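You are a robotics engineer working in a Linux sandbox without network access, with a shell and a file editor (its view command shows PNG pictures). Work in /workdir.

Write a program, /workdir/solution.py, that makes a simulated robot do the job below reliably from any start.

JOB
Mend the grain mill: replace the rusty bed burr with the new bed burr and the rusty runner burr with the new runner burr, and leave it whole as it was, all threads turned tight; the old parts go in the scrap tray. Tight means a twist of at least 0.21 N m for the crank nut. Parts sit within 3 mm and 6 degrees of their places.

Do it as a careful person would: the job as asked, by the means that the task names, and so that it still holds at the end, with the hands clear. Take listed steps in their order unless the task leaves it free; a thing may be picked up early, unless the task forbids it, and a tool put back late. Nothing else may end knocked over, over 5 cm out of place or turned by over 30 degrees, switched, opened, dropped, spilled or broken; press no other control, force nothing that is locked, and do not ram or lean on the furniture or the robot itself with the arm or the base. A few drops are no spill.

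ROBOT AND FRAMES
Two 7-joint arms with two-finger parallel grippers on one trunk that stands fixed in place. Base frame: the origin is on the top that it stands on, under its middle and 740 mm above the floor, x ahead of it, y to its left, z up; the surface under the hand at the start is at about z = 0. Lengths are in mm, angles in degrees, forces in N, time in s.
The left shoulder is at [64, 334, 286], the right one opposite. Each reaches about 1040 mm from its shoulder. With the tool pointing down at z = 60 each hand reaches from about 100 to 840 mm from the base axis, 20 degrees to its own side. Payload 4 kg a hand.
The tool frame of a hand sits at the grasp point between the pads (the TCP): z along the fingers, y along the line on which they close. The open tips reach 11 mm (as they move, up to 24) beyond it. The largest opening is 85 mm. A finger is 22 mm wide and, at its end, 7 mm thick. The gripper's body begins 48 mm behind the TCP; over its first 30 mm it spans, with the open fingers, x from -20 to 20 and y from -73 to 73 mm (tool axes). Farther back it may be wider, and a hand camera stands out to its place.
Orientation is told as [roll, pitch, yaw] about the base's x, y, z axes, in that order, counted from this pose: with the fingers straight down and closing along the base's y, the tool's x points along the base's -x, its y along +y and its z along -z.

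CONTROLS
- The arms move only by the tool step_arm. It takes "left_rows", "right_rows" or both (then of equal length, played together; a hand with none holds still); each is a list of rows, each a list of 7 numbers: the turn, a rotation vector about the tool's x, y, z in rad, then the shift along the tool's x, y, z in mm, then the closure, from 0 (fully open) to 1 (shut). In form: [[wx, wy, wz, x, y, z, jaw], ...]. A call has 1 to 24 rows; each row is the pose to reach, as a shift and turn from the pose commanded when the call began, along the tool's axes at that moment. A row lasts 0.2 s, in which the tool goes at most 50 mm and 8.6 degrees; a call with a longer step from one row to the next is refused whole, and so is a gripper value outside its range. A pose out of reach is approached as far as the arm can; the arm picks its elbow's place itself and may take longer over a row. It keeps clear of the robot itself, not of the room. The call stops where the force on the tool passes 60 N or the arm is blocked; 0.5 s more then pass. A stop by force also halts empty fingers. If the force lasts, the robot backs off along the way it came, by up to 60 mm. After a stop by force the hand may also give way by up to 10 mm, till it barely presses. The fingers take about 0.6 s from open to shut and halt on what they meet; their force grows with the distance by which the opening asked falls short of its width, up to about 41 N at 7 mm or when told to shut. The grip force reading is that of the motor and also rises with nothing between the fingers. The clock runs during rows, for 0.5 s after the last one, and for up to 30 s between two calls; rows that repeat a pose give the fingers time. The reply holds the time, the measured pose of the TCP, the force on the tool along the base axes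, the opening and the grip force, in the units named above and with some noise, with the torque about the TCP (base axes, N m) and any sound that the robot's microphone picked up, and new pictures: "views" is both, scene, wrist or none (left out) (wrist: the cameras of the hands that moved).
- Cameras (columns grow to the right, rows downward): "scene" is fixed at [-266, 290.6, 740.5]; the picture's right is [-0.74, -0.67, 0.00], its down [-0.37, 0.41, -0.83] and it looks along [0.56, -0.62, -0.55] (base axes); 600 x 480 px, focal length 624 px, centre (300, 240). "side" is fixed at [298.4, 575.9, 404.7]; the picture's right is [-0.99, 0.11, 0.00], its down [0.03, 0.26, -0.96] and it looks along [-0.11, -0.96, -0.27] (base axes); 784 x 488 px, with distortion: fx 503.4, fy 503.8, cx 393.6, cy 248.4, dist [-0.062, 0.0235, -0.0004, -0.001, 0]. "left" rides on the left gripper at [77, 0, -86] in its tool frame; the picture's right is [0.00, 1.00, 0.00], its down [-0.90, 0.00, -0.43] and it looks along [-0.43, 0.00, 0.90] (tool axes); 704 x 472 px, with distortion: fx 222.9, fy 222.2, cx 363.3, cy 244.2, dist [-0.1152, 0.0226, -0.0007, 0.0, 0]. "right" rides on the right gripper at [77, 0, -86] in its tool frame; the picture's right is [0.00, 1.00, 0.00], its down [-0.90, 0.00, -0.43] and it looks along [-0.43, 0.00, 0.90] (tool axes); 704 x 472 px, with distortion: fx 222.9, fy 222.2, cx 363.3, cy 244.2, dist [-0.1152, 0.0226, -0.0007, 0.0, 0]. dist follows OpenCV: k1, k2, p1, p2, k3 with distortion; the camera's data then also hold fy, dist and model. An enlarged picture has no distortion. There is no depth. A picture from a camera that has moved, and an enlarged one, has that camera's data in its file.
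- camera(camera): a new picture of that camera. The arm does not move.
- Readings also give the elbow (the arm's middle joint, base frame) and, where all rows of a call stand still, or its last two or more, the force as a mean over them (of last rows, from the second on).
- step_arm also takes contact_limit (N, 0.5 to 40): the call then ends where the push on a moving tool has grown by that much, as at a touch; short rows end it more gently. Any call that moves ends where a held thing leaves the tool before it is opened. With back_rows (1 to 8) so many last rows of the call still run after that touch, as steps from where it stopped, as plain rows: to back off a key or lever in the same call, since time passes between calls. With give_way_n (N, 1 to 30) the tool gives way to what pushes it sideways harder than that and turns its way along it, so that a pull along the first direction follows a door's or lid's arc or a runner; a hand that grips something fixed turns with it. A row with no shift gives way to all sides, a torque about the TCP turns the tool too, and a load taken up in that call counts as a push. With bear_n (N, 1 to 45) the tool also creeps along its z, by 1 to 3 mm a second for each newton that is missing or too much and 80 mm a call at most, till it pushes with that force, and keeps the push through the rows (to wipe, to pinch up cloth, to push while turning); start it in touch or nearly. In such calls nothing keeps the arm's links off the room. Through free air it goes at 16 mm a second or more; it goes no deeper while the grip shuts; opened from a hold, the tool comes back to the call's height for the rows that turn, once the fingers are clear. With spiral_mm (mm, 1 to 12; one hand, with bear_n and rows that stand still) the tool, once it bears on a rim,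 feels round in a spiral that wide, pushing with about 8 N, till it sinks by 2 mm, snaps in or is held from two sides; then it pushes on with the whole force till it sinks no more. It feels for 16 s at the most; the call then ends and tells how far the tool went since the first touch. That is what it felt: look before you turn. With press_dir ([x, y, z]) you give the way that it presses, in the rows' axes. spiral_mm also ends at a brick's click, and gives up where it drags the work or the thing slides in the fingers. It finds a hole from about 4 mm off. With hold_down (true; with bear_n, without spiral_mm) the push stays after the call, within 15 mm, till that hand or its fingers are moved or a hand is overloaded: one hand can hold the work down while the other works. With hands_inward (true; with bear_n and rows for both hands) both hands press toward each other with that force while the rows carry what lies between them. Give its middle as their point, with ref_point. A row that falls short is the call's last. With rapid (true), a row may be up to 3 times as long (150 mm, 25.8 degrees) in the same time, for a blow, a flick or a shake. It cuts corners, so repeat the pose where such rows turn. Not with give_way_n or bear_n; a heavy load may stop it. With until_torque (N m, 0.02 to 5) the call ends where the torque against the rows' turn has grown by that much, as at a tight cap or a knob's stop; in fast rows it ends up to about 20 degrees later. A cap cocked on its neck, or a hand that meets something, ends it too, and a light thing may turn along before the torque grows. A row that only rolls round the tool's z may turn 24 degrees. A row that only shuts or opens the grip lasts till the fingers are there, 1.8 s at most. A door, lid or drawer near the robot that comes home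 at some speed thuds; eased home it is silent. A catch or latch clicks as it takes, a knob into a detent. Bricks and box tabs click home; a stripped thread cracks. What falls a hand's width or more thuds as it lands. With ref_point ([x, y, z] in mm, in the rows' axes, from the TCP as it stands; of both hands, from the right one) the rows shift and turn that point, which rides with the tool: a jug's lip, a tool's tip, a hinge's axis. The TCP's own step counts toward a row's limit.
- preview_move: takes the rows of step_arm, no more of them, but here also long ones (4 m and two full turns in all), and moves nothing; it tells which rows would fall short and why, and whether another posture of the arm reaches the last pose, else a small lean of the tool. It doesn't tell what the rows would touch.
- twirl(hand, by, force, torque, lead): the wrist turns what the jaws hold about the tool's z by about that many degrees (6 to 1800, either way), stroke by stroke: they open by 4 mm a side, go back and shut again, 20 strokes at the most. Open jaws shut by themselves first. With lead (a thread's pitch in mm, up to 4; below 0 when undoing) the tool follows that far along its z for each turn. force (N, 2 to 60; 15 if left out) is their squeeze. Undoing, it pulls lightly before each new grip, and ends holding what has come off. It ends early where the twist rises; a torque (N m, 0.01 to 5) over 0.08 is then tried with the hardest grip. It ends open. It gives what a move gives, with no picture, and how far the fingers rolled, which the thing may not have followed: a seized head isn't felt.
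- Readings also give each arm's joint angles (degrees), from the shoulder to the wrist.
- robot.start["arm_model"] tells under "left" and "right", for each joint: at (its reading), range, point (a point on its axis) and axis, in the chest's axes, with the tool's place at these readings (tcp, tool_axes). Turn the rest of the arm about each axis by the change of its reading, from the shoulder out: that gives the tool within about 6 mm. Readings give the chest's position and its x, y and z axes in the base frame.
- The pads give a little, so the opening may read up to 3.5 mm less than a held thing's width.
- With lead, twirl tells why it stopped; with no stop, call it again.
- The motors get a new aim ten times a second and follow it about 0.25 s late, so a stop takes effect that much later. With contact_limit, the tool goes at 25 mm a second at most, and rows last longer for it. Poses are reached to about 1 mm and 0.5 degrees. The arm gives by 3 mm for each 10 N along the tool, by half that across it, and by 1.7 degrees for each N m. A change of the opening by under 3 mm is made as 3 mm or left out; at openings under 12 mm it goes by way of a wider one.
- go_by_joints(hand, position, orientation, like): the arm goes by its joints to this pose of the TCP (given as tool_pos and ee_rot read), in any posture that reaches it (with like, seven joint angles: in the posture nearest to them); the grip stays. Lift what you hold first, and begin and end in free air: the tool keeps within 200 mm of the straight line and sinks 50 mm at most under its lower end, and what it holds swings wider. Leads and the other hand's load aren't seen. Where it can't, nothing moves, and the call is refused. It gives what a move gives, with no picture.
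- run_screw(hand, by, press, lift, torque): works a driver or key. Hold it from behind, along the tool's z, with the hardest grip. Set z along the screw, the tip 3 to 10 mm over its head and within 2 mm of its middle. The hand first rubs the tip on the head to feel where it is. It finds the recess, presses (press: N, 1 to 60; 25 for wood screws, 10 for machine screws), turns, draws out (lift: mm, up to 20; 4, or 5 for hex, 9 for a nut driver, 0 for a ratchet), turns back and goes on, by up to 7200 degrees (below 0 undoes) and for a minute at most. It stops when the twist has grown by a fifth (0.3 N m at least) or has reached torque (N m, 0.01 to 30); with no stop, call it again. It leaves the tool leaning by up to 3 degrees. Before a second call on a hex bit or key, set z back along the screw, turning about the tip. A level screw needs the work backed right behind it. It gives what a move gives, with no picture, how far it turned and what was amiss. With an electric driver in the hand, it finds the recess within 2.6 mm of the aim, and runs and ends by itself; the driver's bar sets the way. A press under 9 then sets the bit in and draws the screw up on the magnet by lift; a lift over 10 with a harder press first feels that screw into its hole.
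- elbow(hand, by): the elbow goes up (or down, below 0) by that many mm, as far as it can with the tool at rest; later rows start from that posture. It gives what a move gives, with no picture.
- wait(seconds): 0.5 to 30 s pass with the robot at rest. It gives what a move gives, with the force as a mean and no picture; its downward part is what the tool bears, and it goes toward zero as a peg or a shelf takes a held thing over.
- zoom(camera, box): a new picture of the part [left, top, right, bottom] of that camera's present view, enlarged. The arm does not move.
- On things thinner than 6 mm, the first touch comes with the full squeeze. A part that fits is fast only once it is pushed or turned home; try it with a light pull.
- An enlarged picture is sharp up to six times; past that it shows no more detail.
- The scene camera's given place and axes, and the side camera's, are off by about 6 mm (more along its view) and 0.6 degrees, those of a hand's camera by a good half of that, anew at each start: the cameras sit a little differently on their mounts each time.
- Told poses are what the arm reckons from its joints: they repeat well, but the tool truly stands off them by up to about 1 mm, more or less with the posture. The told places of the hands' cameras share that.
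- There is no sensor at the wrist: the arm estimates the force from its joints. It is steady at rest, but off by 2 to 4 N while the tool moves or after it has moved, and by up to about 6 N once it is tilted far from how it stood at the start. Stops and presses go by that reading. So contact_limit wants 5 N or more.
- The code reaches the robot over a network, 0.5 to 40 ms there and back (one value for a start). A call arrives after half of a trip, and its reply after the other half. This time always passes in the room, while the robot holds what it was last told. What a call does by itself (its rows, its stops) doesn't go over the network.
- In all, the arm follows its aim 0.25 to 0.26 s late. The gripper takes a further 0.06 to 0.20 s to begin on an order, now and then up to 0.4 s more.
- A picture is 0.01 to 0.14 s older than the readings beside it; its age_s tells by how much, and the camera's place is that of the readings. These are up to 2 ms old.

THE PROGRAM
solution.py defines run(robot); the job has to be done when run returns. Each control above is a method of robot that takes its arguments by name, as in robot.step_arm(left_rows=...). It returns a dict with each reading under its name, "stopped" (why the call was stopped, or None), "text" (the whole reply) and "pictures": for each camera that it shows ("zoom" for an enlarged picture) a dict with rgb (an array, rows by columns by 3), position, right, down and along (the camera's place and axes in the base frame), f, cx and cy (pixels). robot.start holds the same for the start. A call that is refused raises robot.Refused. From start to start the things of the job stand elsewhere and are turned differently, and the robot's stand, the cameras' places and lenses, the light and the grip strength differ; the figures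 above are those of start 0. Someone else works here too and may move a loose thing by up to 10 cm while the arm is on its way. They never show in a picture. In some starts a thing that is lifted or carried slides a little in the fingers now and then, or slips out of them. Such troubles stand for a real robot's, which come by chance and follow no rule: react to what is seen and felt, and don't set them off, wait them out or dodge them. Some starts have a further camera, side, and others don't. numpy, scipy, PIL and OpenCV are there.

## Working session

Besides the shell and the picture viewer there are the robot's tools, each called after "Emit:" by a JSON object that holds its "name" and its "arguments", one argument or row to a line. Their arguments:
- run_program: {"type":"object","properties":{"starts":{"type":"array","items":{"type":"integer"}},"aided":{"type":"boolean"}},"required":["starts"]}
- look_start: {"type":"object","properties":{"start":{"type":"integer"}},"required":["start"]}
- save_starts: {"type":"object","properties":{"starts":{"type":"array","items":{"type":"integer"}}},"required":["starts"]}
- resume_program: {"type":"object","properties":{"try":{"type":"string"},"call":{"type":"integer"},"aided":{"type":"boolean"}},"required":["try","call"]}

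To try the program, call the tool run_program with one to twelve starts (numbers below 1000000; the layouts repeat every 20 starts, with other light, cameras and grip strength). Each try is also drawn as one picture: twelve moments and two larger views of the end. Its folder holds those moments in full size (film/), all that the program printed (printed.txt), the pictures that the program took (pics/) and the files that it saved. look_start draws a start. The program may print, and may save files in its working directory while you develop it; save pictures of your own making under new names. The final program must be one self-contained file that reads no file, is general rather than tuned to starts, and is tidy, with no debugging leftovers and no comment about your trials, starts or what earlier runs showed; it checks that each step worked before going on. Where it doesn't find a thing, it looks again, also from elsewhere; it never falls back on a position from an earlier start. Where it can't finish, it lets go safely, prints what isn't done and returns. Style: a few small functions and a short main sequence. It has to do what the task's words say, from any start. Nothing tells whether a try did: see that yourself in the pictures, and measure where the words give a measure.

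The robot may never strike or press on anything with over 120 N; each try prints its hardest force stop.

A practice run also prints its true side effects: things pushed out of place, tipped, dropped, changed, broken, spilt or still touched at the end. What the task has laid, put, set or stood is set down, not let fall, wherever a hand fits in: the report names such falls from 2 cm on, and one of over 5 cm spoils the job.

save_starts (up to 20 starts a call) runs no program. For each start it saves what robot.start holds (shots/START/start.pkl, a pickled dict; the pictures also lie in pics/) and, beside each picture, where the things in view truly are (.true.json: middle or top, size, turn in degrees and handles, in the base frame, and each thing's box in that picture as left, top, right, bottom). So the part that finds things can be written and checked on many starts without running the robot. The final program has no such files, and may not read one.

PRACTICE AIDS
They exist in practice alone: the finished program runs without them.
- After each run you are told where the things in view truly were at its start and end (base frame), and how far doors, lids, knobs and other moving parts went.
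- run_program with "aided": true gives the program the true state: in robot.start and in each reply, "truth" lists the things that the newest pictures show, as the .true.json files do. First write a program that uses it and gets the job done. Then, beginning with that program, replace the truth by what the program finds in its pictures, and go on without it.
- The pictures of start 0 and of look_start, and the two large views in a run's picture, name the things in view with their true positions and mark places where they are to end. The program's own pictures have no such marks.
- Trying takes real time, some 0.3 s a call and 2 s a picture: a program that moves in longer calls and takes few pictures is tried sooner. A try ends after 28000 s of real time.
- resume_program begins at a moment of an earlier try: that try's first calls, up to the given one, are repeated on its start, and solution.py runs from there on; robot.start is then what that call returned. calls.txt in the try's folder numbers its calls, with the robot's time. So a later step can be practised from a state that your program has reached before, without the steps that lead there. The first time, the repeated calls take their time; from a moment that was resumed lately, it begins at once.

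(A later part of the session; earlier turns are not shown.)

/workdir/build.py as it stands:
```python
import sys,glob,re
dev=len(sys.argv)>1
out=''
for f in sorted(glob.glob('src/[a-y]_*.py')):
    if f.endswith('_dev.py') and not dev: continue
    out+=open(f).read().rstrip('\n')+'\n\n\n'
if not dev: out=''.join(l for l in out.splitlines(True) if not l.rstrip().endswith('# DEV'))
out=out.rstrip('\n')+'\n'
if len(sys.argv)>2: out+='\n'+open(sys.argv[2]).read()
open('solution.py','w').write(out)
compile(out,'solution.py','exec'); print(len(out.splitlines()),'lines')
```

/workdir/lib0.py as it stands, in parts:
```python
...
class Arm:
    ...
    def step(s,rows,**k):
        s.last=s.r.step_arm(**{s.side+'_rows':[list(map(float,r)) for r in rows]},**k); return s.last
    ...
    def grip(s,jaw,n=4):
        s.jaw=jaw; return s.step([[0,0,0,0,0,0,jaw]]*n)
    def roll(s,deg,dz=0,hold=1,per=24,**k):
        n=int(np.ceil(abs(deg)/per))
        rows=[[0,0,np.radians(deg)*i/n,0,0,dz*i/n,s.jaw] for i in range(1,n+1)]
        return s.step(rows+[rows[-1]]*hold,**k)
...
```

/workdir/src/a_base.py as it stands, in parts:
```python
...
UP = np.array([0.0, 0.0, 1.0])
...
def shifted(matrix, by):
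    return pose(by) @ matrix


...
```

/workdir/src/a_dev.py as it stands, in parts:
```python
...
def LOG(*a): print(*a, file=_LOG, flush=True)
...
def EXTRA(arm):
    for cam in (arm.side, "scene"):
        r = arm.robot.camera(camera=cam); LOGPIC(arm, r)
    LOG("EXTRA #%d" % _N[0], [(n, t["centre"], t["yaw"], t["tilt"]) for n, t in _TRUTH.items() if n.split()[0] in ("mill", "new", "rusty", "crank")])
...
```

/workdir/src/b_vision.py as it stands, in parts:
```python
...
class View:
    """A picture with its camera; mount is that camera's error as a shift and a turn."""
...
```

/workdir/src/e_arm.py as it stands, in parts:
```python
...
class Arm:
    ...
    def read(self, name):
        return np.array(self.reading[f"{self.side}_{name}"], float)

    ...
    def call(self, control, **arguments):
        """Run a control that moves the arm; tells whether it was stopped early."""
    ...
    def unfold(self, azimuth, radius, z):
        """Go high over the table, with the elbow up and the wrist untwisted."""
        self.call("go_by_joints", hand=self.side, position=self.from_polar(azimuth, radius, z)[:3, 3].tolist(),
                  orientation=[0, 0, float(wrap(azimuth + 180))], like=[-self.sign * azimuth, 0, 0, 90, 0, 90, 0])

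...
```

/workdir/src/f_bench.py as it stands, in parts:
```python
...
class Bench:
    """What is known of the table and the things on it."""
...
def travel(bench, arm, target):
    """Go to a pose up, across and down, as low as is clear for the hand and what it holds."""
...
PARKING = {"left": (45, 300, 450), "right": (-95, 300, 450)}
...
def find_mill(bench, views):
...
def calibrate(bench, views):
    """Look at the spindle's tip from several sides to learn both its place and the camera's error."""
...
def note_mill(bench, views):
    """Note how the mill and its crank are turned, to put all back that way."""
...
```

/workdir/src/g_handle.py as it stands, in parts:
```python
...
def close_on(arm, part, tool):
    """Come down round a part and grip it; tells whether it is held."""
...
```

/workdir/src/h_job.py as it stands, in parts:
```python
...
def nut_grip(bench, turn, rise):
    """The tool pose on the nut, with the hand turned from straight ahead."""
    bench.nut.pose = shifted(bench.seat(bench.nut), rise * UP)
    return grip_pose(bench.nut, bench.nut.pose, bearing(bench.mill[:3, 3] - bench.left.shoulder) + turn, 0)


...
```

```bash
cd /workdir; cat > tmp/x_tw.py <<'E'
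def run(robot):
    bench = Bench(Arm(robot, "left"), Arm(robot, "right"))
    arm = bench.left
    start = robot.start["pictures"]
    views = [View(start["right"]), View(start["left"])]
    bench.right.unfold(*PARKING["right"])
    find_mill(bench, views); calibrate(bench, views); note_mill(bench, views[-5:])
    tool = nut_grip(bench, 0, 0)
    arm.opening = 45
    travel(bench, arm, shifted(tool, 35 * UP))
    rng = np.random.default_rng(0)
    cmd = np.zeros(3); T0 = arm.tool
    for d in [[0,0,0]]*3 + [[1,0,0]]*4 + [[-1,0,0]]*4 + [[.3,0,0]]*4 + [[0,5,0],[0,-5,0]]*3 + [[0,0,-10],[0,0,10]]*3 + [[20,0,0],[-20,0,0]]*2:
        cmd += d
        arm.step([[0,0,0,*map(float,d),1-45/85]])
        LOG("MOVE", d, "err", np.round((np.linalg.inv(T0) @ arm.tool)[:3,3] - cmd, 2), np.round(arm.read("ee_rot"),1))
    for k in range(6):
        r = robot.wait(seconds=0.5 if k < 3 else 2); LOG("WAIT", r["left_wrist_torque"], r["left_contact_force"])
    close_on(arm, bench.nut, tool)
    def w(tag):
        LOG("WAIT", tag, [robot.wait(seconds=0.5)["left_wrist_torque"][2] for _ in range(6)])
    w("gripped")
    for k in range(6):
        roll(arm, -3, 0); w("undo %d" % k)
    roll(arm, -60, 0); w("loose")
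    arm.part = None
    arm.call("twirl", hand="left", by=200, force=60, torque=0.3, lead=1.25)
    LOG("TWIRL", arm.reading["text"][-900:])
    EXTRA(arm)
    arm.call("twirl", hand="left", by=60, force=60, torque=0.45, lead=1.25)
    LOG("TWIRL", arm.reading["text"][-900:])
    EXTRA(arm)
    arm.grip(0); w("gripped")
    for k in range(10):
        roll(arm, 3, 0); w("tighten %d" % k)
    arm.grip(45); w("open")
    EXTRA(arm)
    arm.grip(0); w("gripped")
    for k in range(8):
        roll(arm, -2, 0); w("undo %d" % k)
    EXTRA(arm)
E
python3 build.py dev tmp/x_tw.py
```

```text
1203 lines
```

Emit:
{"name": "run_program", "arguments": {
  "starts": [10],
  "aided": true
}}

```text
start 10: the program ran to its end; ended at 311 s after 272 calls; force stops 0; side effects: mill nut is still touched; picture: runs/011_start10/film.png
truly, at the start (base frame, mm): new bed burr middle [301.0, -46.0, 6.0], turned 107.0 degrees; new runner burr middle [237.0, 106.0, 34.0], turned 99.0 degrees; mill hopper middle [240.0, -180.0, 120.0], turned -90.0 degrees; mill crank middle [240.0, -221.0, 182.0], turned -90.0 degrees; crank nut middle [240.0, -180.0, 181.0], turned -90.0 degrees; rusty runner burr middle [240.0, -180.0, 138.0], turned -90.0 degrees; scrap tray top [280.0, -470.0, 4.0], turned -90.0 degrees; mill leaflet middle [553.0, -103.0, 133.0], turned -91.0 degrees
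truly, at the end (base frame, mm): new bed burr middle [301.0, -46.0, 6.0], turned 107.0 degrees; new runner burr middle [237.0, 106.0, 34.0], turned 99.0 degrees; mill hopper middle [240.0, -180.0, 120.0], turned -90.0 degrees; mill crank middle [239.0, -220.0, 182.0], turned -92.0 degrees; crank nut middle [240.0, -180.0, 181.0], turned -136.0 degrees; rusty runner burr middle [240.0, -180.0, 138.0], turned -91.0 degrees; scrap tray top [280.0, -470.0, 4.0], turned -90.0 degrees; mill leaflet middle [553.0, -103.0, 133.0], turned -91.0 degrees; scrap tray middle [280.0, -470.0, 11.0], turned -90.0 degrees; votive candle middle [370.0, 100.0, 20.0], turned 101.0 degrees
```

```bash
cd /workdir; grep -E "^(MOVE|WAIT|TWIRL)|twirl|^left hand|fingers roll|twist" runs/011_start10/log.txt | cut -c1-420; grep EXTRA runs/011_start10/log.txt | grep -o "'crank nut[^)]*)"
```

```text
MOVE [0, 0, 0] err [ 0.03 -0.09 -0.2 ] [-1.000e-01  1.000e-01  1.094e+02]
MOVE [0, 0, 0] err [ 0.03 -0.09 -0.2 ] [-1.000e-01  1.000e-01  1.094e+02]
MOVE [0, 0, 0] err [ 0.07 -0.19 -0.1 ] [-1.000e-01  1.000e-01  1.094e+02]
MOVE [1, 0, 0] err [ 0.6   0.89 -0.2 ] [-1.000e-01  1.000e-01  1.094e+02]
MOVE [1, 0, 0] err [ 0.17  0.46 -0.2 ] [-1.000e-01  1.000e-01  1.094e+02]
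MOVE [1, 0, 0] err [-0.83  0.46  0.1 ] [-1.000e-01  1.000e-01  1.094e+02]
MOVE [1, 0, 0] err [ 0.11  0.08 -0.29] [-1.000e-01  1.000e-01  1.094e+02]
MOVE [-1, 0, 0] err [ 0.    0.22 -0.1 ] [-1.000e-01  1.000e-01  1.094e+02]
MOVE [-1, 0, 0] err [-0.24  0.73 -0.4 ] [-1.000e-01  1.000e-01  1.094e+02]
MOVE [-1, 0, 0] err [-0.27 -0.27 -0.2 ] [-1.000e-01  1.000e-01  1.094e+02]
MOVE [-1, 0, 0] err [-0.32  0.31 -0.1 ] [-1.000e-01  1.000e-01  1.094e+02]
MOVE [0.3, 0, 0] err [-0.49  0.25 -0.3 ] [-1.000e-01  1.000e-01  1.094e+02]
MOVE [0.3, 0, 0] err [ 0.38 -0.08 -0.4 ] [-1.000e-01  1.000e-01  1.094e+02]
MOVE [0.3, 0, 0] err [-0.05 -0.01 -0.2 ] [-1.000e-01  1.000e-01  1.094e+02]
MOVE [0.3, 0, 0] err [-0.35 -0.01 -0.3 ] [-1.000e-01  1.000e-01  1.094e+02]
MOVE [0, 5, 0] err [-0.1  -0.04 -0.51] [-1.000e-01  1.000e-01  1.094e+02]
MOVE [0, -5, 0] err [-0.28  0.11 -0.2 ] [-1.000e-01  1.000e-01  1.094e+02]
MOVE [0, 5, 0] err [ 0.05  0.43 -0.61] [-1.000e-01  1.000e-01  1.094e+02]
MOVE [0, -5, 0] err [-0.04  0.62 -0.2 ] [-1.000e-01  1.000e-01  1.094e+02]
MOVE [0, 5, 0] err [-0.13  0.05 -0.51] [-1.000e-01  1.000e-01  1.094e+02]
MOVE [0, -5, 0] err [-0.16  0.05 -0.6 ] [-1.000e-01  1.000e-01  1.094e+02]
MOVE [0, 0, -10] err [-0.23  0.   -0.4 ] [-1.000e-01  1.000e-01  1.094e+02]
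MOVE [0, 0, 10] err [-0.06  0.09 -0.3 ] [-1.000e-01  1.000e-01  1.094e+02]
MOVE [0, 0, -10] err [-0.46  0.03 -0.3 ] [-1.000e-01  1.000e-01  1.094e+02]
MOVE [0, 0, 10] err [-0.03 -0.01 -0.2 ] [-1.000e-01  1.000e-01  1.094e+02]
MOVE [0, 0, -10] err [-0.15  0.35  0.  ] [-1.000e-01  1.000e-01  1.094e+02]
MOVE [0, 0, 10] err [-0.26  0.34  0.  ] [-1.000e-01  1.000e-01  1.094e+02]
MOVE [20, 0, 0] err [-0.49  0.26  0.04] [-1.000e-01  0.000e+00  1.094e+02]
MOVE [-20, 0, 0] err [-0.26  0.65 -0.4 ] [-1.000e-01  2.000e-01  1.094e+02]
MOVE [20, 0, 0] err [-0.56  0.77  0.53] [-1.000e-01  0.000e+00  1.094e+02]
MOVE [-20, 0, 0] err [-0.29  0.43 -0.3 ] [-1.000e-01  2.000e-01  1.094e+02]
WAIT [0.14, -0.06, -0.14] [0.0, -0.7, -0.4]
WAIT [0.13, -0.08, -0.14] [-0.1, -0.7, -0.5]
WAIT [0.16, -0.07, -0.14] [-0.1, -0.8, -0.4]
WAIT [0.14, -0.1, -0.13] [-0.4, -0.7, -0.3]
WAIT [0.2, -0.05, -0.14] [0.0, -1.1, -0.5]
WAIT [0.17, -0.08, -0.14] [-0.1, -0.9, -0.5]
WAIT gripped [0.31, 0.29, 0.29, 0.28, 0.28, 0.28]
WAIT undo 0 [-0.09, -0.07, -0.06, -0.05, -0.05, -0.03]
WAIT undo 1 [-0.31, -0.29, -0.28, -0.27, -0.27, -0.26]
WAIT undo 2 [-0.18, -0.16, -0.16, -0.16, -0.16, -0.15]
WAIT undo 3 [-0.09, -0.09, -0.08, -0.07, -0.08, -0.08]
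WAIT undo 4 [-0.27, -0.27, -0.27, -0.26, -0.27, -0.27]
WAIT undo 5 [-0.26, -0.25, -0.25, -0.25, -0.24, -0.26]
WAIT loose [-0.05, -0.04, -0.04, -0.05, -0.05, -0.05]
  #62 [792] t148.7 l twirl 0  p [240.0, -180.2, 201.0] r [0.0, -0.2, 85.4] F [0.2, -0.3, -0.2] Tz 0.01 w 43.1 gf 0.1 q [77, 36, 12, 75, -7, 69, 29] the twist at the wrist rose to the torque asked for fingers rolled: 88.0 | strokes: 3
TWIRL t: 148.7
fingers rolled: 88.0
stopped: the twist at the wrist rose to the torque asked for
  #65 [893] t165.7 l twirl 0  p [239.9, -180.2, 200.4] r [-0.1, -0.2, 11.4] F [-0.3, -0.7, -1.4] Tz 0.06 w 42.9 gf 0.0 q [57, 38, -24, 74, 16, 69, 86]  fingers rolled: 60.0 | strokes: 2
TWIRL t: 165.7
fingers rolled: 60.0
WAIT gripped [0.01, -0.02, -0.01, 0.0, -0.01, 0.0]
WAIT tighten 0 [-0.06, -0.21, -0.25, -0.27, -0.23, -0.25]
WAIT tighten 1 [-0.31, -0.3, -0.33, -0.31, -0.33, -0.29]
WAIT tighten 2 [-0.07, -0.11, -0.19, -0.15, -0.22, -0.23]
WAIT tighten 3 [0.1, 0.05, 0.03, 0.02, 0.03, 0.03]
WAIT tighten 4 [0.04, 0.01, 0.15, 0.24, 0.13, 0.08]
WAIT tighten 5 [0.15, 0.18, 0.1, 0.05, 0.03, -0.07]
WAIT tighten 6 [0.27, 0.2, 0.13, 0.12, 0.17, 0.14]
WAIT tighten 7 [0.22, 0.15, 0.17, 0.22, 0.25, 0.2]
WAIT tighten 8 [0.17, 0.17, 0.19, 0.18, 0.16, 0.09]
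WAIT tighten 9 [0.25, 0.04, -0.02, -0.02, -0.04, -0.02]
WAIT open [0.01, 0.0, 0.0, 0.01, 0.0, 0.0]
WAIT gripped [-0.06, -0.02, 0.03, 0.04, 0.04, -0.01]
WAIT undo 0 [-0.13, -0.07, 0.0, -0.05, -0.07, -0.05]
WAIT undo 1 [-0.11, -0.07, -0.16, -0.12, -0.16, -0.12]
WAIT undo 2 [-0.11, -0.07, -0.14, -0.15, -0.14, -0.06]
WAIT undo 3 [-0.08, 0.04, -0.03, -0.1, -0.13, -0.01]
WAIT undo 4 [0.01, -0.01, -0.04, -0.05, 0.0, 0.07]
WAIT undo 5 [0.07, -0.05, 0.1, 0.24, 0.27, 0.18]
WAIT undo 6 [0.27, 0.42, 0.31, 0.3, 0.42, 0.23]
WAIT undo 7 [0.01, 0.01, 0.12, 0.09, 0.05, 0.06]
'crank nut', [240.0, -180.0, 181.0], -109.0, 0)
'crank nut', [240.0, -180.0, 181.0], -134.0, 0)
'crank nut', [240.0, -180.0, 181.0], -137.0, 0)
'crank nut', [240.0, -180.0, 181.0], -136.0, 0)
```

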